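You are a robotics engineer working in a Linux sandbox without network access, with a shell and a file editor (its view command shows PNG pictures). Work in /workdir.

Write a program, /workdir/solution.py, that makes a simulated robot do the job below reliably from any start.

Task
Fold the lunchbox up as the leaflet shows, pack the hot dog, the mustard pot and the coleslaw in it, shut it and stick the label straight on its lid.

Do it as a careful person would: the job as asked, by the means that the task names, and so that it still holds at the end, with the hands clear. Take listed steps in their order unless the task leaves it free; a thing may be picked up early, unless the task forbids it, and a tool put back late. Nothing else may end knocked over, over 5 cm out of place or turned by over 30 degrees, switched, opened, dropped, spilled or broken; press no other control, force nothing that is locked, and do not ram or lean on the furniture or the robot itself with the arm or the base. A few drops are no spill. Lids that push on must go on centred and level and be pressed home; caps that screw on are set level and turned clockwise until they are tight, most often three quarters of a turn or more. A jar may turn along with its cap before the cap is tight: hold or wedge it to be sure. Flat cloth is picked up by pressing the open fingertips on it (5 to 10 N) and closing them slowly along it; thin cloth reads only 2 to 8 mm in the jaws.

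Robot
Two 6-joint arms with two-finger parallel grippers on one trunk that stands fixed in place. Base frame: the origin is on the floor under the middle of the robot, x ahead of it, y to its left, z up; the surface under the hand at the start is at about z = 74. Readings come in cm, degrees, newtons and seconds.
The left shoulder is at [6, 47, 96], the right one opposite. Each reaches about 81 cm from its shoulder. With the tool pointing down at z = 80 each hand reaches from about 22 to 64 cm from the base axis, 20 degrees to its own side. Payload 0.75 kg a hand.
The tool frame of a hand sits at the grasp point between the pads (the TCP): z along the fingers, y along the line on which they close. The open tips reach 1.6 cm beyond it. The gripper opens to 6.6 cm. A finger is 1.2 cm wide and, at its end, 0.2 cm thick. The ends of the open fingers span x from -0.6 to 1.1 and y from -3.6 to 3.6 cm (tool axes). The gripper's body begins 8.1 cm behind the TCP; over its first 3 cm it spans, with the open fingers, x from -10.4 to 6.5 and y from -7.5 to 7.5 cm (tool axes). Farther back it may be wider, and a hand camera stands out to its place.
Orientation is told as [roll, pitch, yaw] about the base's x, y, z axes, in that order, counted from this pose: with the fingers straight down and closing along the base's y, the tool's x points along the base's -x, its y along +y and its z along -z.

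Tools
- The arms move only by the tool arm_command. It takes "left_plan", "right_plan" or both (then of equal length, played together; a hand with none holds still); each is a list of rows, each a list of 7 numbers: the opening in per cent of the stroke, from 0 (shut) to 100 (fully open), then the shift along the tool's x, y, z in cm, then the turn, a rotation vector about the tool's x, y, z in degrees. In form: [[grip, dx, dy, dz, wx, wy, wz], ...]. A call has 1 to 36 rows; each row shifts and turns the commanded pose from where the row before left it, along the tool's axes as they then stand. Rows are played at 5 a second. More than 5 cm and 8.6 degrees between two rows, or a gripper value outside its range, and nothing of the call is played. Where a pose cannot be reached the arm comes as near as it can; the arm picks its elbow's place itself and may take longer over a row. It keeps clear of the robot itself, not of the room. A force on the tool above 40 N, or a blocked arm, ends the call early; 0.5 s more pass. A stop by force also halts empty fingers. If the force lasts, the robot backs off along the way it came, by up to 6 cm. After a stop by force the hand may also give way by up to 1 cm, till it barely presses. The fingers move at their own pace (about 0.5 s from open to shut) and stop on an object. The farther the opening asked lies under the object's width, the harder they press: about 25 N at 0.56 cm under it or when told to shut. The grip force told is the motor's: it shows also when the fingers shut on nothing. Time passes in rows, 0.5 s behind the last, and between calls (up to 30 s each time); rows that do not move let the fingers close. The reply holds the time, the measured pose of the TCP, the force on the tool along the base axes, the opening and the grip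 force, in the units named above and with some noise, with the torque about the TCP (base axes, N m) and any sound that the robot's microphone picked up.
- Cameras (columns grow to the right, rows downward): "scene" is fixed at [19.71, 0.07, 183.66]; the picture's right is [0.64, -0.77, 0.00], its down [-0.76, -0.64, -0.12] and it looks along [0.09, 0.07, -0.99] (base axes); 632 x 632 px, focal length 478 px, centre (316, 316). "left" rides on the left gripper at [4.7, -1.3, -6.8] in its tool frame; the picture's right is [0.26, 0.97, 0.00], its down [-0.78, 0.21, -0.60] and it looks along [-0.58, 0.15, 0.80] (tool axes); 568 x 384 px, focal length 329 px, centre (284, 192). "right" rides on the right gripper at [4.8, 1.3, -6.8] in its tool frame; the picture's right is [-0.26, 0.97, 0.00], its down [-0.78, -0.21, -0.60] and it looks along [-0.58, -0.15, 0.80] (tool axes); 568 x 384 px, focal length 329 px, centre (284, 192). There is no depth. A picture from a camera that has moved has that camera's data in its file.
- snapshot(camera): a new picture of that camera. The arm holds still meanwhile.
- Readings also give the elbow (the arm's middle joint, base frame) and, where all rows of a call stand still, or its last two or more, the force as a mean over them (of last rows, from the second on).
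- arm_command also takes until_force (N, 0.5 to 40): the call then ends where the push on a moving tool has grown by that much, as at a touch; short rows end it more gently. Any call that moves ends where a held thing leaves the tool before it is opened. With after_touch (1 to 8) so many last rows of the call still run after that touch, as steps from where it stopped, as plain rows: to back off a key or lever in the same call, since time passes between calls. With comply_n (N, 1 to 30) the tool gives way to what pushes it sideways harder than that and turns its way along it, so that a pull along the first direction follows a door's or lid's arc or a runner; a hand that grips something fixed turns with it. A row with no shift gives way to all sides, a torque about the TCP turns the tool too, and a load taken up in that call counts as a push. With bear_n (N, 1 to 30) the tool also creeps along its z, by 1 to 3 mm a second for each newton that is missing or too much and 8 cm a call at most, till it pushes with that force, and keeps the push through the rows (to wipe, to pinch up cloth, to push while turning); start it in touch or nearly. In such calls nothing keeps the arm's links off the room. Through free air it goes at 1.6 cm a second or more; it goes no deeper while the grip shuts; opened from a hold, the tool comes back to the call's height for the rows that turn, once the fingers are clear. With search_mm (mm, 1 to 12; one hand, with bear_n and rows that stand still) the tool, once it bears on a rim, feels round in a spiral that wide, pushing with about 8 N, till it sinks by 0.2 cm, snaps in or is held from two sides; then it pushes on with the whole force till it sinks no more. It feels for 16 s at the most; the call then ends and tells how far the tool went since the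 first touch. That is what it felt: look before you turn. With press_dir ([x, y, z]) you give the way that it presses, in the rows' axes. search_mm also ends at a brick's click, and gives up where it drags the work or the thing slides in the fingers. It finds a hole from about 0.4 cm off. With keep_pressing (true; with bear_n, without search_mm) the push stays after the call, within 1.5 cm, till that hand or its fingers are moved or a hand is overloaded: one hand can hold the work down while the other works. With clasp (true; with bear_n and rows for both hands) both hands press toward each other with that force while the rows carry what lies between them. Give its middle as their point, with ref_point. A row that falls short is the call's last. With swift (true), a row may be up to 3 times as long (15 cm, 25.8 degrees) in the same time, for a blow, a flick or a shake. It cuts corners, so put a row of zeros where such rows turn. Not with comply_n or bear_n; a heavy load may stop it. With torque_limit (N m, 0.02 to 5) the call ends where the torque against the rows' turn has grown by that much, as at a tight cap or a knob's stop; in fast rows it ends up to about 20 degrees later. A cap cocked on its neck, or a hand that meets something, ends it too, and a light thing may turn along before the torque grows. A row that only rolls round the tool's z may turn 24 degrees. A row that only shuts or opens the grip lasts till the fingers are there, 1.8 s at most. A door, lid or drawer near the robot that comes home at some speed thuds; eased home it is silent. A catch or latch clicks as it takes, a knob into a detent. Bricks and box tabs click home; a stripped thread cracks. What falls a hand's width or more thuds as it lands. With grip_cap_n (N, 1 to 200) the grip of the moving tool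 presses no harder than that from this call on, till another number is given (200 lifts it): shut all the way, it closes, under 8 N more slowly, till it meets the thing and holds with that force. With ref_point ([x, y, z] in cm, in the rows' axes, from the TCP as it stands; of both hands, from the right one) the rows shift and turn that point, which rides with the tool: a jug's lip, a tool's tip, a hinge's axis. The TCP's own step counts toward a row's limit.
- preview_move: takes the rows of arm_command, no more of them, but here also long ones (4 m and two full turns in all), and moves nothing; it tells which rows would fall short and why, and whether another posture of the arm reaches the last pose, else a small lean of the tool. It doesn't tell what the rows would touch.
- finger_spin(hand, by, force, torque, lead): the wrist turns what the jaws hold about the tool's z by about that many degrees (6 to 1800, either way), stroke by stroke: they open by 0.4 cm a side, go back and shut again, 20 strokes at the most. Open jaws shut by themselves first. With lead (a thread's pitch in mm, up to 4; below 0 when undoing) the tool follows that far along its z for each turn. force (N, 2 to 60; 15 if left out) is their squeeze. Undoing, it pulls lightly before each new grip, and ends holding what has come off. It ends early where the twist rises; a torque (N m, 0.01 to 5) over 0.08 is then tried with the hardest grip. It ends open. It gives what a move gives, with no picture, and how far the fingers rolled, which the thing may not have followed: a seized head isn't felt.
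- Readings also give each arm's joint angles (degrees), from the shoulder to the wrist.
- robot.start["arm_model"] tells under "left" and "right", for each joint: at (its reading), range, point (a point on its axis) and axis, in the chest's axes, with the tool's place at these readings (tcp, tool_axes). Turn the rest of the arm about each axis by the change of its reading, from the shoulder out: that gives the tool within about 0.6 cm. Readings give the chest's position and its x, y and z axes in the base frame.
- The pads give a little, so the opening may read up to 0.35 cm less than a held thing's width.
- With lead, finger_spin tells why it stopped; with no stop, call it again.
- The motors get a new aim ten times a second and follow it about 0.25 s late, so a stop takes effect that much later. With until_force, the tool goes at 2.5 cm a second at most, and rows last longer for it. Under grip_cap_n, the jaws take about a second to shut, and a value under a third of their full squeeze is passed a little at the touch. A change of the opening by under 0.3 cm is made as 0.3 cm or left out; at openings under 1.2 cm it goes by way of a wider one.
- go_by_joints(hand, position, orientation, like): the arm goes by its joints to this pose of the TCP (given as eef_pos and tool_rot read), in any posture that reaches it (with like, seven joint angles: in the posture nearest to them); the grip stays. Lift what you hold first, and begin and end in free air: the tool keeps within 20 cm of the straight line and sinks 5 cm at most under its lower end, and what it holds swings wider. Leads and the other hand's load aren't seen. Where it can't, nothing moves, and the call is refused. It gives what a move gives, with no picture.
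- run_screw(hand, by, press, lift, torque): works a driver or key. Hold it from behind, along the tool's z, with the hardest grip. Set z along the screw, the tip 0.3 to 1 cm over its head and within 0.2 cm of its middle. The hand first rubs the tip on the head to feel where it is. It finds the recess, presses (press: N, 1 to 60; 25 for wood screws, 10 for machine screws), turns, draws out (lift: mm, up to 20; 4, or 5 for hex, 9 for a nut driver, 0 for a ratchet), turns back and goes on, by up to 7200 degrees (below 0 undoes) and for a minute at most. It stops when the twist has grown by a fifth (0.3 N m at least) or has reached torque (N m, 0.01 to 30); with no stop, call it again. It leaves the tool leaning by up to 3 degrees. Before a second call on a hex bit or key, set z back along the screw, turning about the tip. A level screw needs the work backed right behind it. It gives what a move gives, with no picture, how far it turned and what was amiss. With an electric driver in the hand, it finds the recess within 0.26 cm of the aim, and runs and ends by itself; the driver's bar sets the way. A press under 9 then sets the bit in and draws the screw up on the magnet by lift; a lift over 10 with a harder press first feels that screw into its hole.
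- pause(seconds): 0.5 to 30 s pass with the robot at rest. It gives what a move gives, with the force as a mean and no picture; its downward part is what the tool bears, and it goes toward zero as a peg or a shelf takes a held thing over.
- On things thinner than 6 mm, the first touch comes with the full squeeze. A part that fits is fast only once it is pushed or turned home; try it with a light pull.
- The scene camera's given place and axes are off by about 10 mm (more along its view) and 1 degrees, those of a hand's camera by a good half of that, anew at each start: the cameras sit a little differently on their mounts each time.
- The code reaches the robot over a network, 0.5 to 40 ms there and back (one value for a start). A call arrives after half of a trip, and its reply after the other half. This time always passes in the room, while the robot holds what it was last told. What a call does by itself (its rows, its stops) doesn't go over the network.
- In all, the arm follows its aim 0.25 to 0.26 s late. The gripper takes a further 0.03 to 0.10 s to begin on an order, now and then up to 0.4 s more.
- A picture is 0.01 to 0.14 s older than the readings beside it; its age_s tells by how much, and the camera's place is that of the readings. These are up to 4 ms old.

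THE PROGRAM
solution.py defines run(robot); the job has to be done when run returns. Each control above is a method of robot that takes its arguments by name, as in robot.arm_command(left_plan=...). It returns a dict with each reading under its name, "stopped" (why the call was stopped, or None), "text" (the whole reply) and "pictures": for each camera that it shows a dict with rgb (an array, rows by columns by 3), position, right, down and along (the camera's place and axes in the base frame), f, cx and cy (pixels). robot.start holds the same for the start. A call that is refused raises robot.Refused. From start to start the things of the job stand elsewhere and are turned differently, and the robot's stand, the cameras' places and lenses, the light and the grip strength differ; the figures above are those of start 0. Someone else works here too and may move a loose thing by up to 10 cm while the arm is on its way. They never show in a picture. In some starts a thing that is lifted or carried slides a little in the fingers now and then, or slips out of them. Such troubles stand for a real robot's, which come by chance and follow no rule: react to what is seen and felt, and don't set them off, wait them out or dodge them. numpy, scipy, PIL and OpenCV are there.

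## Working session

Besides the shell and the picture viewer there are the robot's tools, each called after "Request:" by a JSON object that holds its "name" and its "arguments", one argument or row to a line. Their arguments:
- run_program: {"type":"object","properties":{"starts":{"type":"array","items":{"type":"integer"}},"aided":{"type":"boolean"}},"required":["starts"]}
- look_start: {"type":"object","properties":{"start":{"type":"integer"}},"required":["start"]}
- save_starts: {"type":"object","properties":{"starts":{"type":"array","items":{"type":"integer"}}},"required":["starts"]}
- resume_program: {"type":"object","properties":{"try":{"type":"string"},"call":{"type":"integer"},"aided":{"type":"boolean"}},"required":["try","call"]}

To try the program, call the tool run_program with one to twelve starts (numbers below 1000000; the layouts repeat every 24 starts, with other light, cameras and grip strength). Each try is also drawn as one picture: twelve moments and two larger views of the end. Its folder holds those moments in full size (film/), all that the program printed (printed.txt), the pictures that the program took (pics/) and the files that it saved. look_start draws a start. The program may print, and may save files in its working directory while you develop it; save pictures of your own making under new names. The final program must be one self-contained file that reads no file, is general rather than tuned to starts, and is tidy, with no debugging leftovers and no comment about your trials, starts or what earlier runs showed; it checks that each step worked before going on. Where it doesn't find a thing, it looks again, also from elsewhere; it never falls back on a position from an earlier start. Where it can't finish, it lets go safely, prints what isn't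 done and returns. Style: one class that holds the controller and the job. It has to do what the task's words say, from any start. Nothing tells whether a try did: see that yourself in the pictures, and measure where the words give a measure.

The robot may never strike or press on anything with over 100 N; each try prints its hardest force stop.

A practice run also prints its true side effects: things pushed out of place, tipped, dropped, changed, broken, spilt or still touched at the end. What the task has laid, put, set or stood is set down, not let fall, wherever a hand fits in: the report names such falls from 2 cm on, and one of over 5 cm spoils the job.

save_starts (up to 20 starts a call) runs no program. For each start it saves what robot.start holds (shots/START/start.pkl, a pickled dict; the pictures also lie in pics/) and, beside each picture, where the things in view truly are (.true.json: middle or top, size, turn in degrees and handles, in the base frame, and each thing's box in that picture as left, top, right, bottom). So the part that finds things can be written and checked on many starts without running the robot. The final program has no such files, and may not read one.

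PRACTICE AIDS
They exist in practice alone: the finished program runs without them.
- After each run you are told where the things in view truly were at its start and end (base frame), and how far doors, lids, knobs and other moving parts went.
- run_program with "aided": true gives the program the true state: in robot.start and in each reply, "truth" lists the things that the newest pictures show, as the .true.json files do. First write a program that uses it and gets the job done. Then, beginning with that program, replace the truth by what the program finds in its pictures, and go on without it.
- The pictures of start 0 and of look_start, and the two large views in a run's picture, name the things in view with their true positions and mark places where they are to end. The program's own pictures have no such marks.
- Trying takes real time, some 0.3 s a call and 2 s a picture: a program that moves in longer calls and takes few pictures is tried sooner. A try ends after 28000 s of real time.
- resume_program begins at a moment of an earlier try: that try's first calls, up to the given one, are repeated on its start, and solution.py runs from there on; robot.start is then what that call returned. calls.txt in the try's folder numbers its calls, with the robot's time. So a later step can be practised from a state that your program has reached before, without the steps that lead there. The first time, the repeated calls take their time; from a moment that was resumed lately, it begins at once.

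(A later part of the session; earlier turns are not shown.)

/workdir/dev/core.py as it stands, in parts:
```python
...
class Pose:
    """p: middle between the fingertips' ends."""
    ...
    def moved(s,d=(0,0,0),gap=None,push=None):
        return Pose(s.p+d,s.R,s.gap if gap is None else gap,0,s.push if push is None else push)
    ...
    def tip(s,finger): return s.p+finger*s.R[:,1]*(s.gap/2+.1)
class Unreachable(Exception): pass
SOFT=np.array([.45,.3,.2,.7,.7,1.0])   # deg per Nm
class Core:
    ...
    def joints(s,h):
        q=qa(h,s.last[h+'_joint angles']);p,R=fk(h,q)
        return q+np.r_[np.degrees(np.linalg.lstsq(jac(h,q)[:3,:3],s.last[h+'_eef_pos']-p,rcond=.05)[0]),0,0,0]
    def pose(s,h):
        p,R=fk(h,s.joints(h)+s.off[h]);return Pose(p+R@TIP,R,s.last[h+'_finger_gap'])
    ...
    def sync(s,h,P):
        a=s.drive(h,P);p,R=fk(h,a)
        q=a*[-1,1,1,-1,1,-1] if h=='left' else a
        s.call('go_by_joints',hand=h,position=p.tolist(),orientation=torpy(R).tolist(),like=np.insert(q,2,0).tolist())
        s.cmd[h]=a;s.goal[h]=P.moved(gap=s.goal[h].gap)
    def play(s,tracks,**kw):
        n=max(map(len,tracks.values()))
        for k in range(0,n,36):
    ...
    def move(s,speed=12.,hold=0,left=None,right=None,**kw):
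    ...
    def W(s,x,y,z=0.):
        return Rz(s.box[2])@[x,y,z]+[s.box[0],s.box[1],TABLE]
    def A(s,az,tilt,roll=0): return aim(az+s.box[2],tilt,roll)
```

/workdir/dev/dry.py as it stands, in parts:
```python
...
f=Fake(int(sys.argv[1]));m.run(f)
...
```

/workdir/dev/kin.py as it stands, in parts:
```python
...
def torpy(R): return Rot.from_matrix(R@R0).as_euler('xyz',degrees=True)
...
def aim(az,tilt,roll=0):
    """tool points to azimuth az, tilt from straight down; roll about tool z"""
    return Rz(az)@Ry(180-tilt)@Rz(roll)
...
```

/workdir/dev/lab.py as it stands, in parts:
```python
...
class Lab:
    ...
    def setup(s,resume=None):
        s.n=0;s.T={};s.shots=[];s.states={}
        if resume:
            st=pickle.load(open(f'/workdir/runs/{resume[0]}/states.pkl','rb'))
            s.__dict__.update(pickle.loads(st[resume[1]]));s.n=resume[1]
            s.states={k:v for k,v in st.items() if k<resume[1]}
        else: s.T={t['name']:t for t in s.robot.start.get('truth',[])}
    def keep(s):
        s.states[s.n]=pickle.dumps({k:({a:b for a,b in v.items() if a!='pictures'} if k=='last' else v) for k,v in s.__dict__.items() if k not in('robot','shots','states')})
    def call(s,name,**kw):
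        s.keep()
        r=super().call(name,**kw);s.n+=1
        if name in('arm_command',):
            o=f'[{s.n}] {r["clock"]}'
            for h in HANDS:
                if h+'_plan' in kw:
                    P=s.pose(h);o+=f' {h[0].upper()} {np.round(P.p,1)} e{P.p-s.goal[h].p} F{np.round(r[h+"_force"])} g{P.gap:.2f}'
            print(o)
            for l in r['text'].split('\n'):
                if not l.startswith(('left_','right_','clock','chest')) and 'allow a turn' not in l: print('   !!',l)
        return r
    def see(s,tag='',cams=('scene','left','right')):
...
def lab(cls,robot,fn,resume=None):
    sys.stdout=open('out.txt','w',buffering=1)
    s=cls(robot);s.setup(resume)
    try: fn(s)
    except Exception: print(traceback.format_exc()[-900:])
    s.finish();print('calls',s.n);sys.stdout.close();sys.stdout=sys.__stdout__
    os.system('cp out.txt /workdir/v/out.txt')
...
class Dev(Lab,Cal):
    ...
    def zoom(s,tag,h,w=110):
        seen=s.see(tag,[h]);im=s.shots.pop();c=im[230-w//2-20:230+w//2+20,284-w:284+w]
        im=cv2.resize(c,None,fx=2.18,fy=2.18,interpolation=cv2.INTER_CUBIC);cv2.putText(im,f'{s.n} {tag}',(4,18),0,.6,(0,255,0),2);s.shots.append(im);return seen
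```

View /workdir/v/see.png

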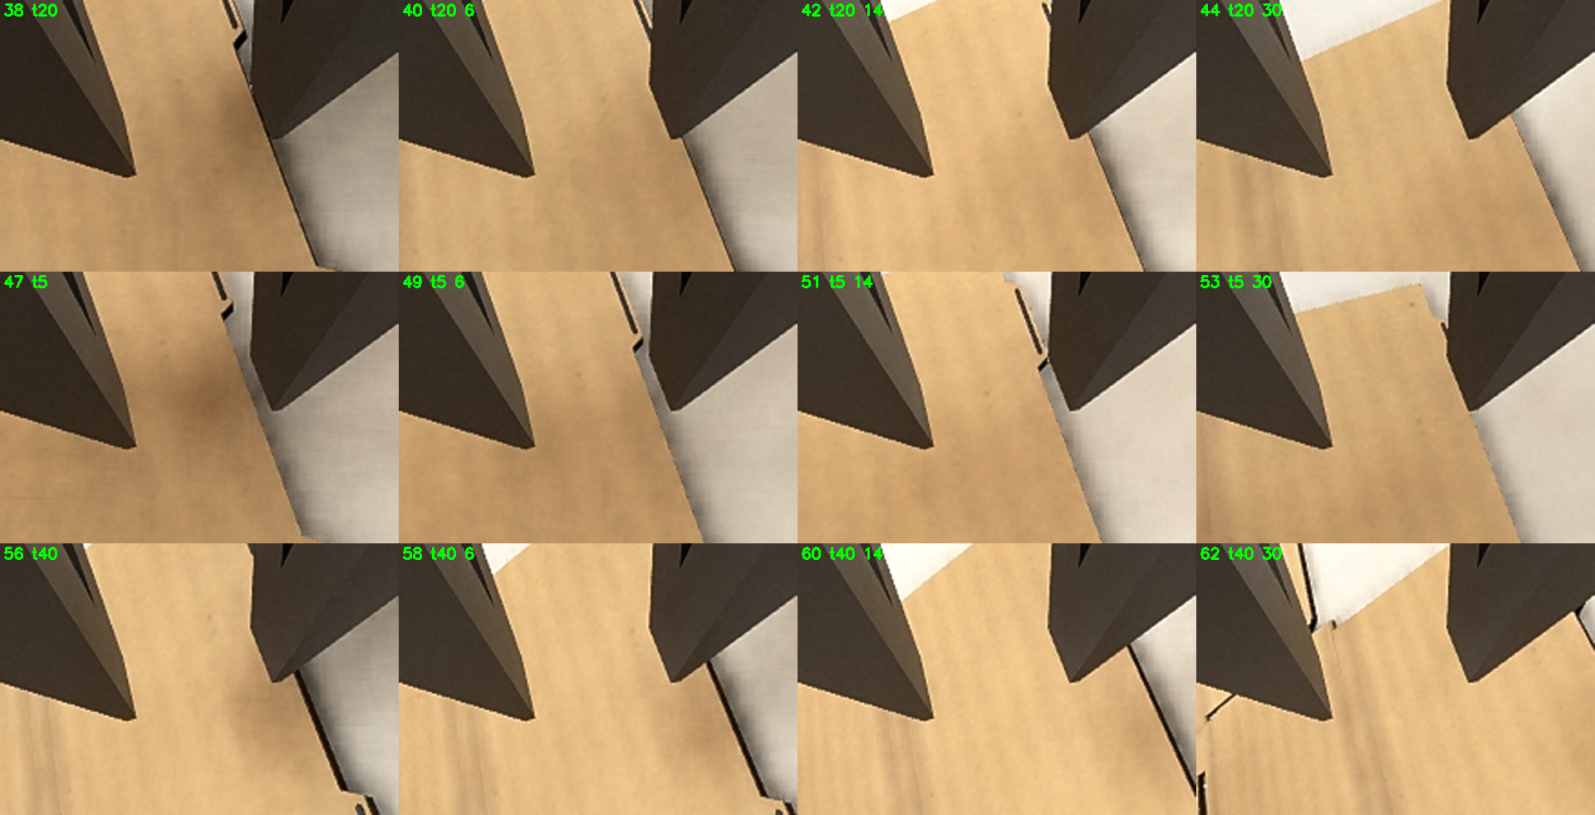

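```bash
cd /workdir; python3 - <<'E'
import re
p='dev/lab.py';t=open(p).read()
t=t.replace("for k,v in s.__dict__.items() if k not in('robot','shots','states')})","for k,v in {**s.__dict__,**pickle.loads(s.motion)}.items() if k not in('robot','shots','states')})")
t=t.replace("        r=super().call(name,**kw);s.n+=1\n","        r=super().call(name,**kw);s.n+=1;s.motion=pickle.dumps({k:getattr(s,k) for k in('cmd','lead','want','goal')})\n")
t=t.replace("s.n=0;s.T={};s.shots=[];s.states={}","s.n=0;s.T={};s.shots=[];s.states={};s.motion=pickle.dumps({})")
open(p,'w').write(t)
p='dev/core.py';t=open(p).read()
t=t.replace("""        s.call('go_by_joints',hand=h,position=p.tolist(),orientation=torpy(R).tolist(),like=np.insert(q,2,0).tolist())
        s.cmd[h]=a;s.goal[h]=P.moved(gap=s.goal[h].gap)
""","""        s.cmd[h]=a;s.goal[h]=P.moved(gap=s.goal[h].gap)
        s.call('go_by_joints',hand=h,position=p.tolist(),orientation=torpy(R).tolist(),like=np.insert(q,2,0).tolist())
""")
open(p,'w').write(t)
E
cat > solution.py <<'E'
import sys; sys.path.insert(0,'/workdir/dev')
from lab import *
def exp(s):
    st=pickle.loads(pickle.load(open('/workdir/runs/010_start6/states.pkl','rb'))[46])
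    for k in('off','mount','box','scene'): setattr(s,k,st[k])
    Rl=aim(-70,10)
    s.sync('right',Pose(s.W(0,-24.6,10),s.A(90,20,90),2,-1));s.sync('left',Pose(s.W(0,0,12),Rl))
    s.move(left=[Pose(s.W(0,0,2),Rl),Pose(s.W(0,0,-.2),Rl)],speed=6)
    for tilt,d in((20,.3),(5,.4),(40,.4)):
        Rr=s.A(90,tilt,90)
        def P(r,th,g=2,dz=0): return Pose(s.W(0,-17-r*np.cos(np.radians(th)),r*np.sin(np.radians(th))+dz),Rr,g,-1)
        s.move(right=[P(7.6,0,dz=1.5)],speed=5)
        s.move(right=[P(7.2,0,dz=-.2),P(6.4-d,0,dz=-.2)],speed=2);s.zoom(f't{tilt}','right')
        for th in (6,14,30):
            s.move(right=[P(6.4-d,th-3),P(6.4-d,th)],speed=1.5);s.zoom(f't{tilt} {th}','right')
def run(robot): lab(Dev,robot,exp)
E
python3 dev/dry.py 6
```

```text
dry ok, 28 s, calls 30
```

Request:
{"name": "run_program", "arguments": {
  "starts": [6],
  "aided": true
}}

```text
start 6: the program ran to its end; ended at 32 s after 30 calls; force stops 0; side effects: lunch box is still touched; lunch box right inner is still touched; picture: runs/014_start6/film.png
truly, at the start (base frame, cm): lunchbox middle [30.9, 14.9, 74.2], turned -94.0 degrees; hot dog middle [38.7, 40.9, 76.0], turned -126.0 degrees; lunchbox inside top [31.3, 14.9, 74.3], turned -94.0 degrees; mustard pot middle [52.1, 29.2, 75.5], turned 105.0 degrees; coleslaw middle [53.6, 40.9, 75.7], turned 58.0 degrees; label middle [33.7, -33.0, 81.5], turned -98.0 degrees; lunchbox right outer wall middle [30.1, 1.4, 74.2], turned to 0.0 degrees (shut 90.0, open 0.0); lunchbox right wall top middle [29.9, -2.0, 74.2], turned to -0.0 degrees (shut 90.0, open 0.0); lunchbox right front ear middle [20.7, 2.7, 74.2], turned to -0.0 degrees (shut 90.0, open 0.0); lunchbox right inner wall middle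 [29.7, -5.5, 74.2], turned to -0.0 degrees (shut 90.0, open 0.0); lunchbox right back ear middle [39.5, 1.5, 74.1], turned to 0.0 degrees (shut 90.0, open 0.0); lunchbox front wall middle [21.4, 15.5, 74.2], turned to -0.0 degrees (shut 90.0, open 0.0); lunchbox back wall middle [40.4, 14.3, 74.2], turned to 0.0 degrees (shut 90.0, open 0.0); lunchbox right lid wing middle [49.2, 2.2, 74.2], turned to 0.0 degrees (shut 90.0, open 0.0); lunchbox lid middle [49.8, 13.8, 74.2], turned to -0.0 degrees (shut 90.0, open 0.0); lunchbox left inner wall middle [32.1, 35.3, 74.2], turned to -0.0 degrees (shut 90.0, open 0.0)
truly, at the end (base frame, cm): lunchbox middle [31.1, 14.7, 74.1], turned -93.0 degrees; hot dog middle [38.7, 40.8, 76.0], turned -125.0 degrees; mustard pot middle [52.2, 29.2, 75.5], turned 106.0 degrees; coleslaw middle [53.6, 40.9, 75.7], turned 58.0 degrees; label middle [33.7, -33.0, 81.5], turned -98.0 degrees; lunchbox right inner wall middle [29.9, -5.3, 76.7], turned to 6.0 degrees (shut 90.0, open 0.0); lunchbox right wall top middle [30.1, -2.1, 75.4], turned to 6.7 degrees (shut 90.0, open 0.0); lunchbox front wall middle [21.6, 15.3, 74.2], turned to 0.0 degrees (shut 90.0, open 0.0); lunchbox right outer wall middle [30.3, 1.3, 74.7], turned to 10.7 degrees (shut 90.0, open 0.0); lunchbox back wall middle [40.6, 14.2, 74.2], turned to 0.0 degrees (shut 90.0, open 0.0); lunchbox left outer wall middle [31.8, 28.2, 74.2], turned to 0.0 degrees (shut 90.0, open 0.0); lunchbox right front ear middle [20.9, 2.4, 74.2], turned to 0.0 degrees (shut 90.0, open 0.0); lunchbox right back ear middle [39.8, 1.4, 74.2], turned to 0.0 degrees (shut 90.0, open 0.0); lunchbox left front ear middle [22.4, 28.1, 74.2], turned to 0.0 degrees (shut 90.0, open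 0.0); lunchbox left back ear middle [41.2, 27.0, 74.2], turned to 0.0 degrees (shut 90.0, open 0.0); lunchbox left wall top middle [32.0, 31.7, 74.2], turned to -0.0 degrees (shut 90.0, open 0.0)
truly, parts that move: lunchbox right outer wall turns from 90 (shut) to 0 (open) degrees: 0 at the start, 0 to 10.7 on the way, 10.7 at the end; lunchbox right wall top turns from 90 (shut) to 0 (open) degrees: -0 at the start, -0.2 to 6.7 on the way, 6.7 at the end; lunchbox right front ear turns from 90 (shut) to 0 (open) degrees: -0 at the start, -0 to -0 on the way, 0 at the end; lunchbox right inner wall turns from 90 (shut) to 0 (open) degrees: -0 at the start, -0 to 6 on the way, 6 at the end; lunchbox right back ear turns from 90 (shut) to 0 (open) degrees: 0 at the start, 0 to 0 on the way, 0 at the end; lunchbox front wall turns from 90 (shut) to 0 (open) degrees: -0 at the start, -0 to -0 on the way, 0 at the end; lunchbox back wall turns from 90 (shut) to 0 (open) degrees: 0 at the start, 0 to 0 on the way, 0 at the end; lunchbox right lid wing turns from 90 (shut) to 0 (open) degrees: 0 at the start, 0 to 0 on the way, 0 at the end
```

```bash
cd /workdir; cat v/out.txt
```

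```text
[3] 6.4 L [30.5 14.7 74.2] e[-0.07 -0.14  0.41] F[-2.  2. 18.] g0.00
[4] 8.7 R [29.1 -8.8 75.8] e[ 0.08 -0.09 -0.07] F[3. 2. 4.] g1.96
[5] 10.9 R [29.2 -7.5 74.3] e[ 0.06 -0.33  0.13] F[ -8. -18.  12.] g2.10
  SEE[6] t20: ([31.1, 14.8, 74.1], -3.0, 0) 
[7] 12.2 R [29.1 -7.5 74.7] e[-0.01 -0.35 -0.33] F[-2. -7. -7.] g2.06
  SEE[8] t20 6: ([31.1, 14.8, 74.1], -3.0, 0) rO=2
[9] 13.5 R [29.2 -7.5 75.5] e[ 0.01 -0.43 -0.39] F[-2. -7. -7.] g2.09
  SEE[10] t20 14: ([31.1, 14.8, 74.1], -3.0, 0) rO=2 rT=3 rI=2
[11] 15.4 R [29.2 -6.3 77.5] e[-0.01  0.09  0.12] F[-2. -2. -8.] g1.96
  SEE[12] t20 30: ([31.1, 14.8, 74.1], -3.0, 0) 
[13] 16.8 R [29.1 -8.5 75.7] e[0.02 0.1  0.06] F[ -6. -10.   3.] g1.96
[14] 18.9 R [29.3 -7.6 74.1] e[ 0.11 -0.5   0.18] F[-11. -22.  14.] g1.94
  SEE[15] t5: ([31.1, 14.8, 74.1], -3.0, 0) 
[16] 20.2 R [29.2 -7.  74.9] e[ 0.02 -0.02  0.17] F[-0. -2. -6.] g1.96
  SEE[17] t5 6: ([31.1, 14.8, 74.1], -3.0, 0) rO=1
[18] 21.5 R [29.2 -6.7 75.7] e[0.04 0.12 0.19] F[ 0. -1. -8.] g1.96
  SEE[19] t5 14: ([31.1, 14.8, 74.1], -3.0, 0) rO=1
[20] 23.5 R [29.3 -6.1 77.3] e[0.06 0.15 0.16] F[-0. -3. -7.] g1.96
  SEE[21] t5 30: ([31.1, 14.7, 74.1], -3.0, 0) rO=1
[22] 25.6 R [29.  -8.9 76. ] e[-0.05  0.   -0.2 ] F[1. 1. 3.] g1.96
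[23] 27.7 R [29.4 -7.5 74.7] e[ 0.3  -0.23  0.18] F[ -7. -18.  17.] g1.97
  SEE[24] t40: ([31.1, 14.7, 74.1], -3.0, 0) rO=2
[25] 29.0 R [29.2 -7.4 75.3] e[ 0.03 -0.17 -0.04] F[ 7.  5. -9.] g1.98
  SEE[26] t40 6: ([31.1, 14.7, 74.1], -3.0, 0) rO=4 rT=2 rI=1
[27] 30.4 R [29.1 -7.3 76. ] e[-0.09 -0.19 -0.16] F[ 3.  1. -8.] g2.00
  SEE[28] t40 14: ([31.1, 14.7, 74.1], -3.0, 0) rO=6 rT=3 rI=2
[29] 32.3 R [29.2 -6.6 77.6] e[ 0.03 -0.09 -0.09] F[-1. -4. -6.] g2.00
  SEE[30] t40 30: ([31.1, 14.7, 74.1], -3.0, 0) rO=11 rT=7 rI=6
calls 30
```

View /workdir/v/see.png

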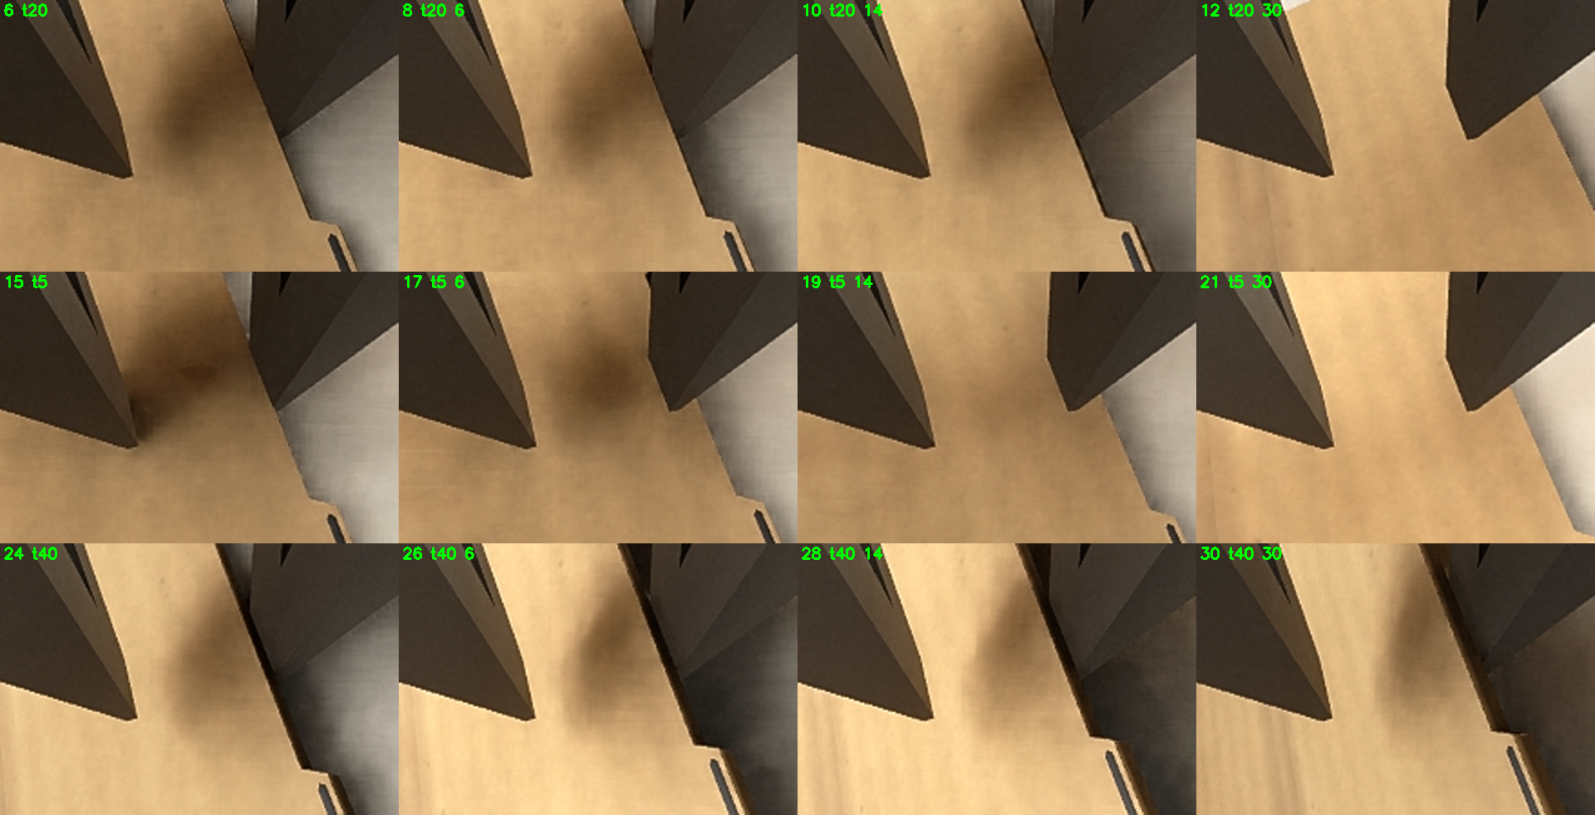

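```bash
cd /workdir; cat > solution.py <<'E'
import sys; sys.path.insert(0,'/workdir/dev')
from lab import *
def exp(s):
    def P(y,z,t=40,g=4): return Pose(s.W(0,-y,z),s.A(90,t,90),g,-1)
    s.move(right=[P(20,3.5)],speed=3);s.see('a',['right'])
    s.move(right=[P(17,7)],speed=3);s.see('b',['right'])
    s.move(right=[P(21,2.5),P(25,1.5)],speed=4);s.see('rel',['right'])
    s.call('pause',seconds=10);s.see('10s',['right'])
    s.move(right=[P(25,.3),P(22,.3),P(20,3.5),P(17,7),P(14,8,40,2)],speed=4);s.see('c',['right','scene'])
    s.move(right=[P(17,7),P(21,2.5),P(25,1.5)],speed=4);s.see('rel',['right','scene'])
def run(robot): lab(Dev,robot,exp,('014_start6',30))
E
python3 dev/dry.py 6
```

```text
dry ok, 16 s, calls 44
```

Request:
{"name": "resume_program", "arguments": {
  "try": "014_start6",
  "call": 30,
  "aided": true
}}

```text
start 6: the program ran to its end; ended at 59 s after 14 calls; force stops 0; side effects: lunch box is still touched; lunch box right inner is still touched; picture: runs/015_start6/film.png
truly, at the start (base frame, cm): lunchbox middle [30.9, 14.9, 74.2], turned -94.0 degrees; hot dog middle [38.7, 40.9, 76.0], turned -126.0 degrees; lunchbox inside top [31.3, 14.9, 74.3], turned -94.0 degrees; mustard pot middle [52.1, 29.2, 75.5], turned 105.0 degrees; coleslaw middle [53.6, 40.9, 75.7], turned 58.0 degrees; label middle [33.7, -33.0, 81.5], turned -98.0 degrees; lunchbox right outer wall middle [30.1, 1.4, 74.2], turned to 0.0 degrees (shut 90.0, open 0.0); lunchbox right wall top middle [29.9, -2.0, 74.2], turned to -0.0 degrees (shut 90.0, open 0.0); lunchbox right front ear middle [20.7, 2.7, 74.2], turned to -0.0 degrees (shut 90.0, open 0.0); lunchbox right inner wall middle [29.7, -5.5, 74.2], turned to -0.0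 degrees (shut 90.0, open 0.0); lunchbox right back ear middle [39.5, 1.5, 74.1], turned to 0.0 degrees (shut 90.0, open 0.0); lunchbox front wall middle [21.4, 15.5, 74.2], turned to -0.0 degrees (shut 90.0, open 0.0); lunchbox back wall middle [40.4, 14.3, 74.2], turned to 0.0 degrees (shut 90.0, open 0.0); lunchbox right lid wing middle [49.2, 2.2, 74.2], turned to 0.0 degrees (shut 90.0, open 0.0); lunchbox lid middle [49.8, 13.8, 74.2], turned to -0.0 degrees (shut 90.0, open 0.0); lunchbox left inner wall middle [32.1, 35.3, 74.2], turned to -0.0 degrees (shut 90.0, open 0.0)
truly, at the end (base frame, cm): lunchbox middle [31.1, 14.7, 74.1], turned -93.0 degrees; hot dog middle [38.8, 40.8, 76.0], turned -125.0 degrees; mustard pot middle [52.2, 29.2, 75.5], turned 107.0 degrees; coleslaw middle [53.6, 40.9, 75.7], turned 58.0 degrees; label middle [33.7, -33.0, 81.5], turned -98.0 degrees; lunchbox right inner wall middle [30.0, -5.1, 77.4], turned to -0.0 degrees (shut 90.0, open 0.0); lunchbox right wall top middle [30.2, -1.9, 76.2], turned to 3.1 degrees (shut 90.0, open 0.0); lunchbox front wall middle [21.6, 15.2, 74.2], turned to 0.0 degrees (shut 90.0, open 0.0); lunchbox back wall middle [40.6, 14.2, 74.1], turned to 0.0 degrees (shut 90.0, open 0.0); lunchbox right outer wall middle [30.3, 1.4, 75.1], turned to 17.7 degrees (shut 90.0, open 0.0); lunchbox left outer wall middle [31.9, 28.2, 74.2], turned to 0.0 degrees (shut 90.0, open 0.0); lunchbox right front ear middle [21.0, 2.4, 74.2], turned to 0.0 degrees (shut 90.0, open 0.0); lunchbox right back ear middle [39.8, 1.3, 74.2], turned to 0.0 degrees (shut 90.0, open 0.0); lunchbox left front ear middle [22.4, 28.1, 74.2], turned to 0.0 degrees (shut 90.0, open 0.0); lunchbox left back ear middle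 [41.2, 27.0, 74.2], turned to 0.0 degrees (shut 90.0, open 0.0); lunchbox left wall top middle [32.0, 31.7, 74.2], turned to -0.0 degrees (shut 90.0, open 0.0)
truly, parts that move: lunchbox right outer wall turns from 90 (shut) to 0 (open) degrees: 0 at the start, 0 to 63.4 on the way, 17.7 at the end; lunchbox right wall top turns from 90 (shut) to 0 (open) degrees: -0 at the start, -0.2 to 13.2 on the way, 3.1 at the end; lunchbox right front ear turns from 90 (shut) to 0 (open) degrees: -0 at the start, -0 to -0 on the way, 0 at the end; lunchbox right inner wall turns from 90 (shut) to 0 (open) degrees: -0 at the start, -0 to 8.8 on the way, -0 at the end; lunchbox right back ear turns from 90 (shut) to 0 (open) degrees: 0 at the start, 0 to 0 on the way, 0 at the end; lunchbox front wall turns from 90 (shut) to 0 (open) degrees: -0 at the start, -0 to -0 on the way, 0 at the end; lunchbox back wall turns from 90 (shut) to 0 (open) degrees: 0 at the start, 0 to 0 on the way, 0 at the end; lunchbox right lid wing turns from 90 (shut) to 0 (open) degrees: 0 at the start, 0 to 0 on the way, 0 at the end
```

```bash
cd /workdir; cat v/out.txt
```

```text
[31] 34.2 R [29.4 -3.7 78.7] e[ 0.05 -0.11 -0.11] F[-3. -7.  4.] g4.07
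  SEE[32] a: ([31.1, 14.7, 74.1], -3.0, 0) rO=14 rT=13 rI=9
[33] 36.3 R [29.6 -0.6 82.3] e[ 0.04 -0.09 -0.04] F[-0. -2. -6.] g4.06
  SEE[34] b: ([31.1, 14.7, 74.1], -3.0, 0) rO=41 rT=11 rI=6
[35] 39.7 R [29.1 -8.4 77. ] e[-0.01  0.09  0.13] F[ 6.  8. -7.] g4.03
  SEE[36] rel: ([31.1, 14.7, 74.1], -3.0, 0) rO=16 rT=5 rI=2
  SEE[38] 10s: ([31.1, 14.7, 74.1], -3.0, 0) rO=16 rT=5 rI=2
[39] 54.7 R [29.8  1.7 82.7] e[ 0.1  -0.01 -0.03] F[ -6. -12.   4.] g2.05
  SEE[41] c: ([31.1, 14.7, 74.1], -3.0, 0) rO=63 rT=8 rI=4
[42] 58.7 R [28.9 -8.5 76.9] e[-0.13  0.07  0.06] F[ 6.  8. -6.] g4.03
  SEE[44] rel: ([31.1, 14.7, 74.1], -3.0, 0) rO=18 rT=3
calls 44
```

View /workdir/v/see.png

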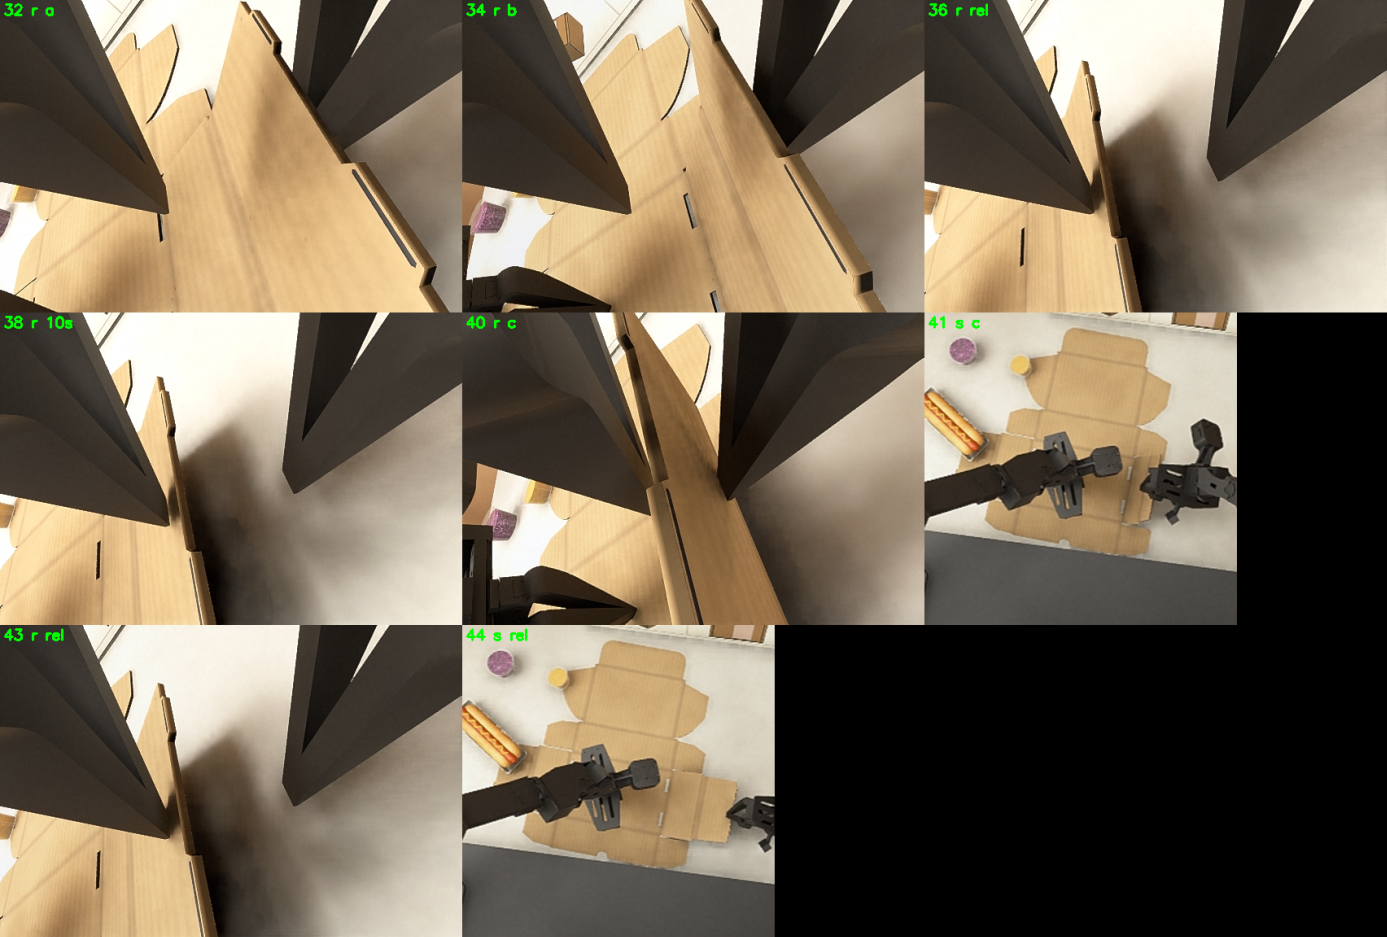

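```bash
cd /workdir; cat > solution.py <<'E'
import sys; sys.path.insert(0,'/workdir/dev')
from lab import *
def exp(s):
    def P(y,z,t=40,g=0): return Pose(s.W(0,-y,z),s.A(90,t,90),g,-1)
    Rl=aim(-70,10)
    s.move(left=[Pose(s.W(0,0,1.5),Rl),Pose(s.W(0,7,1.5),Rl),Pose(s.W(0,7,-.1),Rl)],right=[P(27,1.5,g=4),P(27,1.5)],speed=6)
    s.see('free',['right'])
    s.move(right=[P(21,1.5),P(18,3.5),P(16,5.3),P(14,6.5)],speed=4);s.see('a',['right'])
    s.move(right=[P(20,6.5)],speed=4);s.see('rel',['right'])
    s.move(right=[P(13,6.5),P(10.6,5)],speed=4);s.see('b',['right'])
    s.move(right=[P(17,6.5)],speed=4);s.see('rel',['right'])
    s.move(right=[P(11,5),P(9,5)],speed=4);s.see('c',['right'])
    s.move(right=[P(15,6.5)],speed=4);s.see('rel',['right'])
    s.call('pause',seconds=20);s.see('20s',['right'])
    s.move(right=[P(10,5),P(6.5,4)],speed=4);s.see('d',['right'])
    s.move(right=[P(13,6.5)],speed=4);s.see('rel',['right','scene'])
def run(robot): lab(Dev,robot,exp,('015_start6',44))
E
python3 dev/dry.py 6
```

```text
  CLEAR[45] right/rail/feeder=0.2
  CLEAR[47] right/rail/feeder=0.9
dry ok, 25 s, calls 65
```

Request:
{"name": "resume_program", "arguments": {
  "try": "015_start6",
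  "call": 44,
  "aided": true
}}

```text
start 6: the program ran to its end; ended at 104 s after 21 calls; force stops 0; side effects: lunch box is still touched; lunch box right inner is still touched; picture: runs/016_start6/film.png
truly, at the start (base frame, cm): lunchbox middle [30.9, 14.9, 74.2], turned -94.0 degrees; hot dog middle [38.7, 40.9, 76.0], turned -126.0 degrees; lunchbox inside top [31.3, 14.9, 74.3], turned -94.0 degrees; mustard pot middle [52.1, 29.2, 75.5], turned 105.0 degrees; coleslaw middle [53.6, 40.9, 75.7], turned 58.0 degrees; label middle [33.7, -33.0, 81.5], turned -98.0 degrees; lunchbox right outer wall middle [30.1, 1.4, 74.2], turned to 0.0 degrees (shut 90.0, open 0.0); lunchbox right wall top middle [29.9, -2.0, 74.2], turned to -0.0 degrees (shut 90.0, open 0.0); lunchbox right front ear middle [20.7, 2.7, 74.2], turned to -0.0 degrees (shut 90.0, open 0.0); lunchbox right inner wall middle [29.7, -5.5, 74.2], turned to -0.0 degrees (shut 90.0, open 0.0); lunchbox right back ear middle [39.5, 1.5, 74.1], turned to 0.0 degrees (shut 90.0, open 0.0); lunchbox front wall middle [21.4, 15.5, 74.2], turned to -0.0 degrees (shut 90.0, open 0.0); lunchbox back wall middle [40.4, 14.3, 74.2], turned to 0.0 degrees (shut 90.0, open 0.0); lunchbox right lid wing middle [49.2, 2.2, 74.2], turned to 0.0 degrees (shut 90.0, open 0.0); lunchbox lid middle [49.8, 13.8, 74.2], turned to -0.0 degrees (shut 90.0, open 0.0); lunchbox left inner wall middle [32.1, 35.3, 74.2], turned to -0.0 degrees (shut 90.0, open 0.0)
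truly, at the end (base frame, cm): lunchbox middle [31.2, 14.6, 74.1], turned -93.0 degrees; hot dog middle [38.8, 40.8, 76.0], turned -125.0 degrees; lunchbox inside top [31.6, 14.6, 74.3], turned -93.0 degrees; mustard pot middle [52.3, 29.2, 75.5], turned 107.0 degrees; coleslaw middle [53.6, 40.9, 75.7], turned 58.0 degrees; label middle [33.7, -33.0, 81.5], turned -98.0 degrees; lunchbox right inner wall middle [30.5, 1.3, 83.7], turned to 1.2 degrees (shut 90.0, open 0.0); lunchbox right wall top middle [30.5, 2.1, 80.4], turned to 4.6 degrees (shut 90.0, open 0.0); lunchbox right outer wall middle [30.6, 3.3, 77.1], turned to 70.1 degrees (shut 90.0, open 0.0); lunchbox left outer wall middle [31.9, 28.1, 74.2], turned to 0.0 degrees (shut 90.0, open 0.0); lunchbox left front ear middle [22.5, 28.0, 74.2], turned to 0.0 degrees (shut 90.0, open 0.0); lunchbox left back ear middle [41.3, 27.0, 74.2], turned to 0.0 degrees (shut 90.0, open 0.0); lunchbox front wall middle [21.7, 15.2, 74.2], turned to 0.0 degrees (shut 90.0, open 0.0); lunchbox right front ear middle [21.1, 2.3, 74.2], turned to 0.0 degrees (shut 90.0, open 0.0); lunchbox back wall middle [40.8, 14.1, 74.1], turned to 0.0 degrees (shut 90.0, open 0.0); lunchbox right back ear middle [39.9, 1.3, 74.2], turned to 0.0 degrees (shut 90.0, open 0.0)
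truly, parts that move: lunchbox right outer wall turns from 90 (shut) to 0 (open) degrees: 0 at the start, 0 to 134.9 on the way, 70.1 at the end; lunchbox right wall top turns from 90 (shut) to 0 (open) degrees: -0 at the start, -0 to 13.2 on the way, 4.6 at the end; lunchbox right front ear turns from 90 (shut) to 0 (open) degrees: -0 at the start, -0 to -0 on the way, 0 at the end; lunchbox right inner wall turns from 90 (shut) to 0 (open) degrees: -0 at the start, -0.3 to 8.8 on the way, 1.2 at the end; lunchbox right back ear turns from 90 (shut) to 0 (open) degrees: 0 at the start, 0 to 0 on the way, 0 at the end; lunchbox front wall turns from 90 (shut) to 0 (open) degrees: -0 at the start, -0 to -0 on the way, 0 at the end; lunchbox back wall turns from 90 (shut) to 0 (open) degrees: 0 at the start, 0 to 0 on the way, 0 at the end; lunchbox right lid wing turns from 90 (shut) to 0 (open) degrees: 0 at the start, 0 to 0 on the way, 0 at the end
```

```bash
cd /workdir; cat v/out.txt
```

```text
  CLEAR[45] right/rail/feeder=0.2
[45] 61.2 L [31.2 21.8 74.2] e[0.1  0.01 0.34] F[-1.  1. 14.] g0.00 R [ 28.7 -12.   75.6] e[-0.1   0.02 -0.  ] F[2. 3. 3.] g0.00
  SEE[46] free: ([31.2, 14.7, 74.1], -3.0, 0) rO=20 rT=3
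  CLEAR[47] right/rail/feeder=0.9
[47] 65.8 R [29.6  0.8 80.4] e[-0.08 -0.09 -0.16] F[ -6. -10.   4.] g0.00
  SEE[48] a: ([31.2, 14.7, 74.1], -3.0, 0) rO=61 rT=8 rI=4
[49] 67.9 R [29.2 -5.1 80.6] e[-0.12 -0.01  0.03] F[ 6.  9. -6.] g0.00
  SEE[50] rel: ([31.2, 14.7, 74.1], -3.0, 0) rO=36 rT=6 rI=2
[51] 71.0 R [29.9  4.6 79.7] e[0.02 0.27 0.59] F[-4. -9.  4.] g0.00
  SEE[52] b: ([31.2, 14.7, 74.1], -3.0, 0) rO=94 rT=5 rI=1
[53] 73.4 R [29.4 -2.2 80.6] e[-0.08 -0.11  0.03] F[ 6.  8. -6.] g0.00
  SEE[54] rel: ([31.2, 14.7, 74.1], -3.0, 0) rO=51 rT=5 rI=1
[55] 76.1 R [29.9  5.7 78.9] e[-0.13 -0.21 -0.19] F[ -6. -12.   4.] g0.00
  SEE[56] c: ([31.2, 14.7, 74.1], -3.0, 0) rO=107 rT=5 rI=1
[57] 78.2 R [29.5 -0.1 80.7] e[-0.09 -0.05  0.13] F[ 5. 10. -6.] g0.00
  SEE[58] rel: ([31.2, 14.7, 74.1], -3.0, 0) rO=60 rT=5 rI=1
  SEE[60] 20s: ([31.2, 14.6, 74.1], -3.0, 0) rO=60 rT=5 rI=1
[61] 101.7 R [30.1  8.2 78. ] e[-0.07 -0.17 -0.04] F[ -6. -12.   4.] g0.00
  SEE[62] d: ([31.2, 14.6, 74.1], -3.0, 0) rO=135 rT=5 rI=1
[63] 104.0 R [29.6  1.9 80.6] e[-0.11 -0.02 -0.01] F[ 6. 10. -7.] g0.00
  SEE[65] rel: ([31.2, 14.6, 74.1], -3.0, 0) rO=70 rT=5 rI=1
calls 65
```

View /workdir/v/see.png

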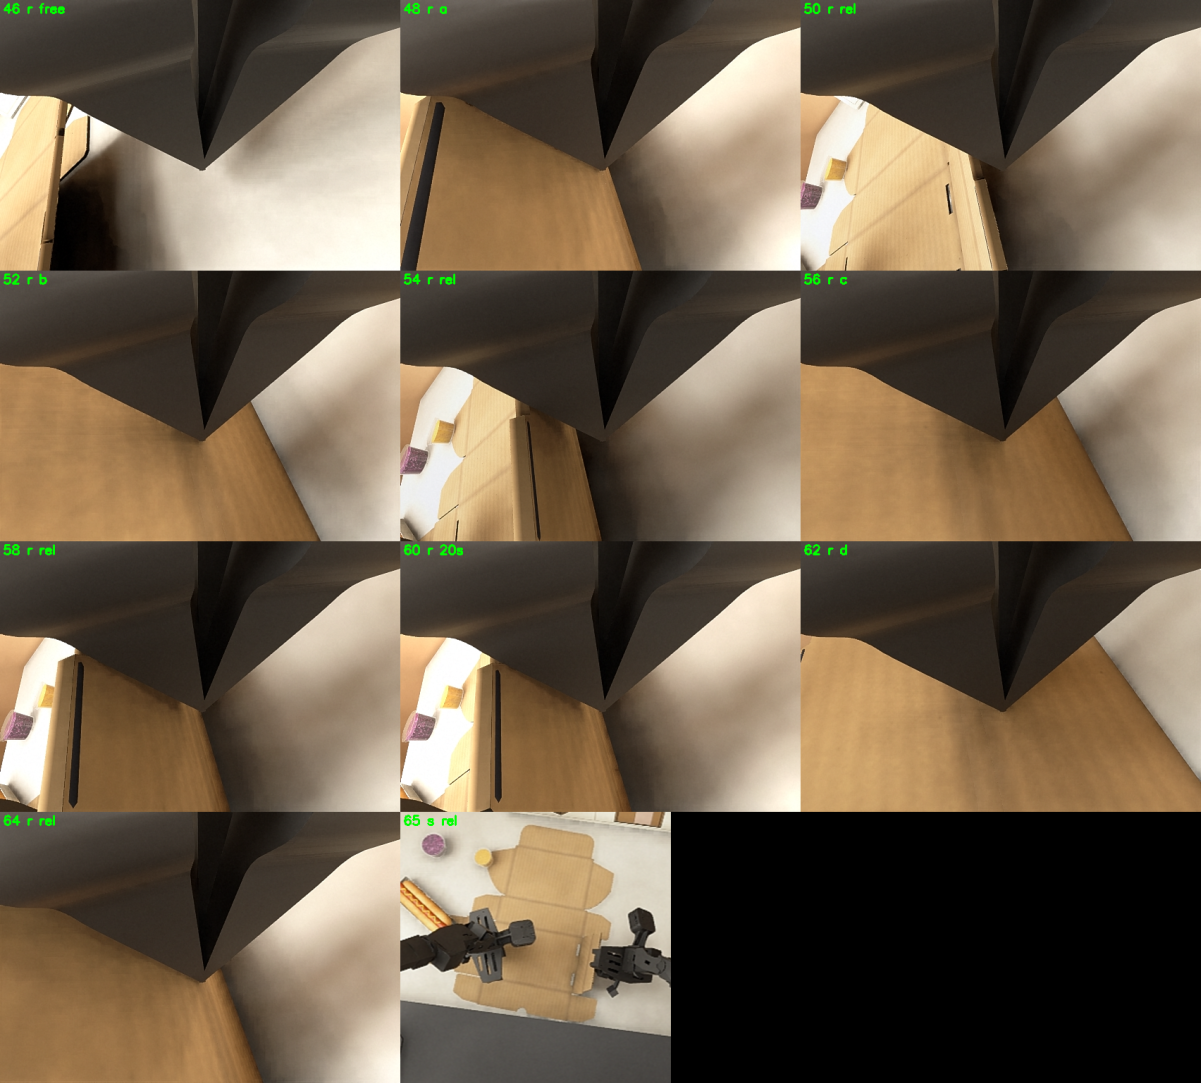

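```bash
cd /workdir; cat > solution.py <<'E'
import sys; sys.path.insert(0,'/workdir/dev')
from lab import *
def exp(s):
    def P(y,z,t=40,g=0): return Pose(s.W(0,-y,z),s.A(90,t,90),g,-1)
    out=[P(10,5),P(15,6.5),P(24,5)]
    s.move(right=out[1:],speed=6);s.see('free',['right'])
    s.call('pause',seconds=15);s.see('15s',['right'])
    inn=[P(21,3),P(16,5),P(10,5),P(6.5,4),P(5.5,2)]
    s.move(right=inn,speed=6);s.see('a',['right'])
    s.move(right=[P(5.5,.7)],speed=3);s.see('flat',['right'])
    s.move(right=out,speed=6);s.see('free',['right'])
    s.move(right=inn+[P(6,1),P(9.3,1),P(9.3,.1)],speed=6);s.see('press',['right'])
    s.call('pause',seconds=15)
    s.move(right=out,speed=6);s.see('free',['right','scene'])
def run(robot): lab(Dev,robot,exp,('016_start6',65))
E
python3 dev/dry.py 6
```

```text
dry ok, 22 s, calls 81
```

Request:
{"name": "resume_program", "arguments": {
  "try": "016_start6",
  "call": 65,
  "aided": true
}}

```text
start 6: the program ran to its end; ended at 127 s after 5 calls; force stops 1, the hardest at 40 N; side effects: lunch box is still touched; lunch box right side is still touched; picture: runs/017_start6/film.png
truly, at the start (base frame, cm): lunchbox middle [30.9, 14.9, 74.2], turned -94.0 degrees; hot dog middle [38.7, 40.9, 76.0], turned -126.0 degrees; lunchbox inside top [31.3, 14.9, 74.3], turned -94.0 degrees; mustard pot middle [52.1, 29.2, 75.5], turned 105.0 degrees; coleslaw middle [53.6, 40.9, 75.7], turned 58.0 degrees; label middle [33.7, -33.0, 81.5], turned -98.0 degrees; lunchbox right outer wall middle [30.1, 1.4, 74.2], turned to 0.0 degrees (shut 90.0, open 0.0); lunchbox right wall top middle [29.9, -2.0, 74.2], turned to -0.0 degrees (shut 90.0, open 0.0); lunchbox right front ear middle [20.7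, 2.7, 74.2], turned to -0.0 degrees (shut 90.0, open 0.0); lunchbox right inner wall middle [29.7, -5.5, 74.2], turned to -0.0 degrees (shut 90.0, open 0.0); lunchbox right back ear middle [39.5, 1.5, 74.1], turned to 0.0 degrees (shut 90.0, open 0.0); lunchbox front wall middle [21.4, 15.5, 74.2], turned to -0.0 degrees (shut 90.0, open 0.0); lunchbox back wall middle [40.4, 14.3, 74.2], turned to 0.0 degrees (shut 90.0, open 0.0); lunchbox right lid wing middle [49.2, 2.2, 74.2], turned to 0.0 degrees (shut 90.0, open 0.0); lunchbox lid middle [49.8, 13.8, 74.2], turned to -0.0 degrees (shut 90.0, open 0.0); lunchbox left inner wall middle [32.1, 35.3, 74.2], turned to -0.0 degrees (shut 90.0, open 0.0)
truly, at the end (base frame, cm): lunchbox middle [31.7, 15.4, 74.1], turned -92.0 degrees; hot dog middle [39.1, 41.7, 76.0], turned -125.0 degrees; lunchbox inside top [32.1, 15.4, 74.3], turned -92.0 degrees; mustard pot middle [52.5, 30.1, 75.5], turned 110.0 degrees; coleslaw middle [53.6, 40.9, 75.7], turned 58.0 degrees; label middle [33.7, -33.0, 81.5], turned -98.0 degrees; lunchbox right wall top middle [31.5, 10.3, 78.4], turned to 4.5 degrees (shut 90.0, open 0.0); lunchbox right outer wall middle [31.4, 7.6, 76.2], turned to 140.5 degrees (shut 90.0, open 0.0); lunchbox right inner wall middle [31.6, 13.1, 80.3], turned to 1.1 degrees (shut 90.0, open 0.0); lunchbox left outer wall middle [32.3, 28.9, 74.2], turned to 0.0 degrees (shut 90.0, open 0.0); lunchbox left front ear middle [22.9, 28.7, 74.2], turned to 0.2 degrees (shut 90.0, open 0.0); lunchbox left back ear middle [41.7, 27.9, 74.2], turned to 0.3 degrees (shut 90.0, open 0.0); lunchbox front wall middle [22.2, 15.8, 74.1], turned to 0.0 degrees (shut 90.0, open 0.0); lunchbox right front ear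 middle [21.8, 3.0, 74.2], turned to 0.2 degrees (shut 90.0, open 0.0); lunchbox back wall middle [41.3, 15.0, 74.1], turned to 0.0 degrees (shut 90.0, open 0.0); lunchbox right back ear middle [40.6, 2.2, 74.2], turned to 0.3 degrees (shut 90.0, open 0.0)
truly, parts that move: lunchbox right outer wall turns from 90 (shut) to 0 (open) degrees: 0 at the start, 0 to 140.5 on the way, 140.5 at the end; lunchbox right wall top turns from 90 (shut) to 0 (open) degrees: -0 at the start, -0 to 8.5 on the way, 4.5 at the end; lunchbox right front ear turns from 90 (shut) to 0 (open) degrees: -0 at the start, -0 to 0.2 on the way, 0.2 at the end; lunchbox right inner wall turns from 90 (shut) to 0 (open) degrees: -0 at the start, -0.3 to 3.8 on the way, 1.1 at the end; lunchbox right back ear turns from 90 (shut) to 0 (open) degrees: 0 at the start, 0 to 0.3 on the way, 0.3 at the end; lunchbox front wall turns from 90 (shut) to 0 (open) degrees: -0 at the start, -0 to -0 on the way, 0 at the end; lunchbox back wall turns from 90 (shut) to 0 (open) degrees: 0 at the start, 0 to 0 on the way, 0 at the end; lunchbox right lid wing turns from 90 (shut) to 0 (open) degrees: 0 at the start, 0 to 0 on the way, 0 at the end
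```

```bash
cd /workdir; cat v/out.txt
```

```text
[66] 106.6 R [29.  -9.1 79.1] e[-0.04 -0.04  0.08] F[ 6.  8. -7.] g0.00
  SEE[67] free: ([31.2, 14.6, 74.1], -3.0, 0) rO=66 rT=5 rI=1
  SEE[69] 15s: ([31.2, 14.6, 74.1], -3.0, 0) rO=66 rT=5 rI=1
[70] 127.0 R [30.8  9.5 77.7] e[0.53 0.09 1.67] F[ 0. -1.  2.] g0.06
   !! stops so far: 1, the hardest at 40 N
   !! stopped in row 20 (right hand): the force on the tool passed its limit at 40 N (the readings are from after the stop); the commanded pose is now the measured one
Traceback (most recent call last):
  File "/workdir/dev/lab.py", line 55, in lab
    try: fn(s)
         ~~^^^
  File "solution.py", line 9, in exp
    s.move(right=inn,speed=6);s.see('a',['right'])
    ~~~~~~^^^^^^^^^^^^^^^^^^^
  File "/workdir/dev/core.py", line 78, in move
    s.play(tracks,**kw)
    ~~~~~~^^^^^^^^^^^^^
  File "/workdir/dev/lab.py", line 74, in play
    super().play(tracks,**kw)
    ~~~~~~~~~~~~^^^^^^^^^^^^^
  File "/workdir/dev/core.py", line 68, in play
    if r['stopped'] or 'out of reach' in r['text']: raise RuntimeError(r['stopped'] or 'reach')
                                                    ^^^^^^^^^^^^^^^^^^^^^^^^^^^^^^^^^^^^^^^^^^^
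RuntimeError: stopped in row 20 (right hand): the force on the tool passed its limit at 40 N (the readings are from after the stop); the commanded pose is now the measured one

calls 70
```

```bash
cd /workdir; python3 - <<'E'
p='dev/core.py';t=open(p).read()
t=t.replace("""            if r['stopped'] or 'out of reach' in r['text']: raise RuntimeError(r['stopped'] or 'reach')
""","""            if r['stopped'] or 'out of reach' in r['text']:
                s.rebase(*tracks);raise Stopped(r['stopped'] or 'reach')
    def rebase(s,*hands):
        for h in hands:
            s.cmd[h]=s.joints(h);s.want[h]=s.joints(h);s.lead[h]=np.zeros(6);s.goal[h]=s.pose(h).moved(gap=s.goal[h].gap)
""").replace("class Unreachable(Exception): pass","class Unreachable(Exception): pass\nclass Stopped(Exception): pass")
open(p,'w').write(t)
p='dev/lab.py';t=open(p).read()
t=t.replace("except Exception: print(traceback.format_exc()[-900:])","except Exception as e: print('File \"',[f'{os.path.basename(f.filename)}:{f.lineno}' for f in traceback.extract_tb(e.__traceback__)][1:],repr(e)[:300])")
open(p,'w').write(t)
E
cat > solution.py <<'E'
import sys; sys.path.insert(0,'/workdir/dev')
from lab import *
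def exp(s):
    s.rebase('right')
    def P(y,z,t=40,g=0): return Pose(s.W(.5,-y+.7,z),s.A(90,t,90),g,-1)
    out=[P(10,5),P(15,6.5),P(22,5)]
    inn=[P(16,5),P(10,5),P(6.4,3.8)]
    s.move(right=out,speed=8);s.see('free',['right'])
    s.move(right=inn,speed=8);s.see('a',['right'])
    s.call('pause',seconds=25)
    s.move(right=out,speed=8);s.see('free',['right'])
    s.move(right=inn+out+inn+out+inn,speed=12);s.see('a',['right'])
    s.move(right=out,speed=8);s.see('free',['right'])
def run(robot): lab(Dev,robot,exp,('017_start6',70))
E
python3 dev/dry.py 6
```

```text
dry ok, 20 s, calls 82
```

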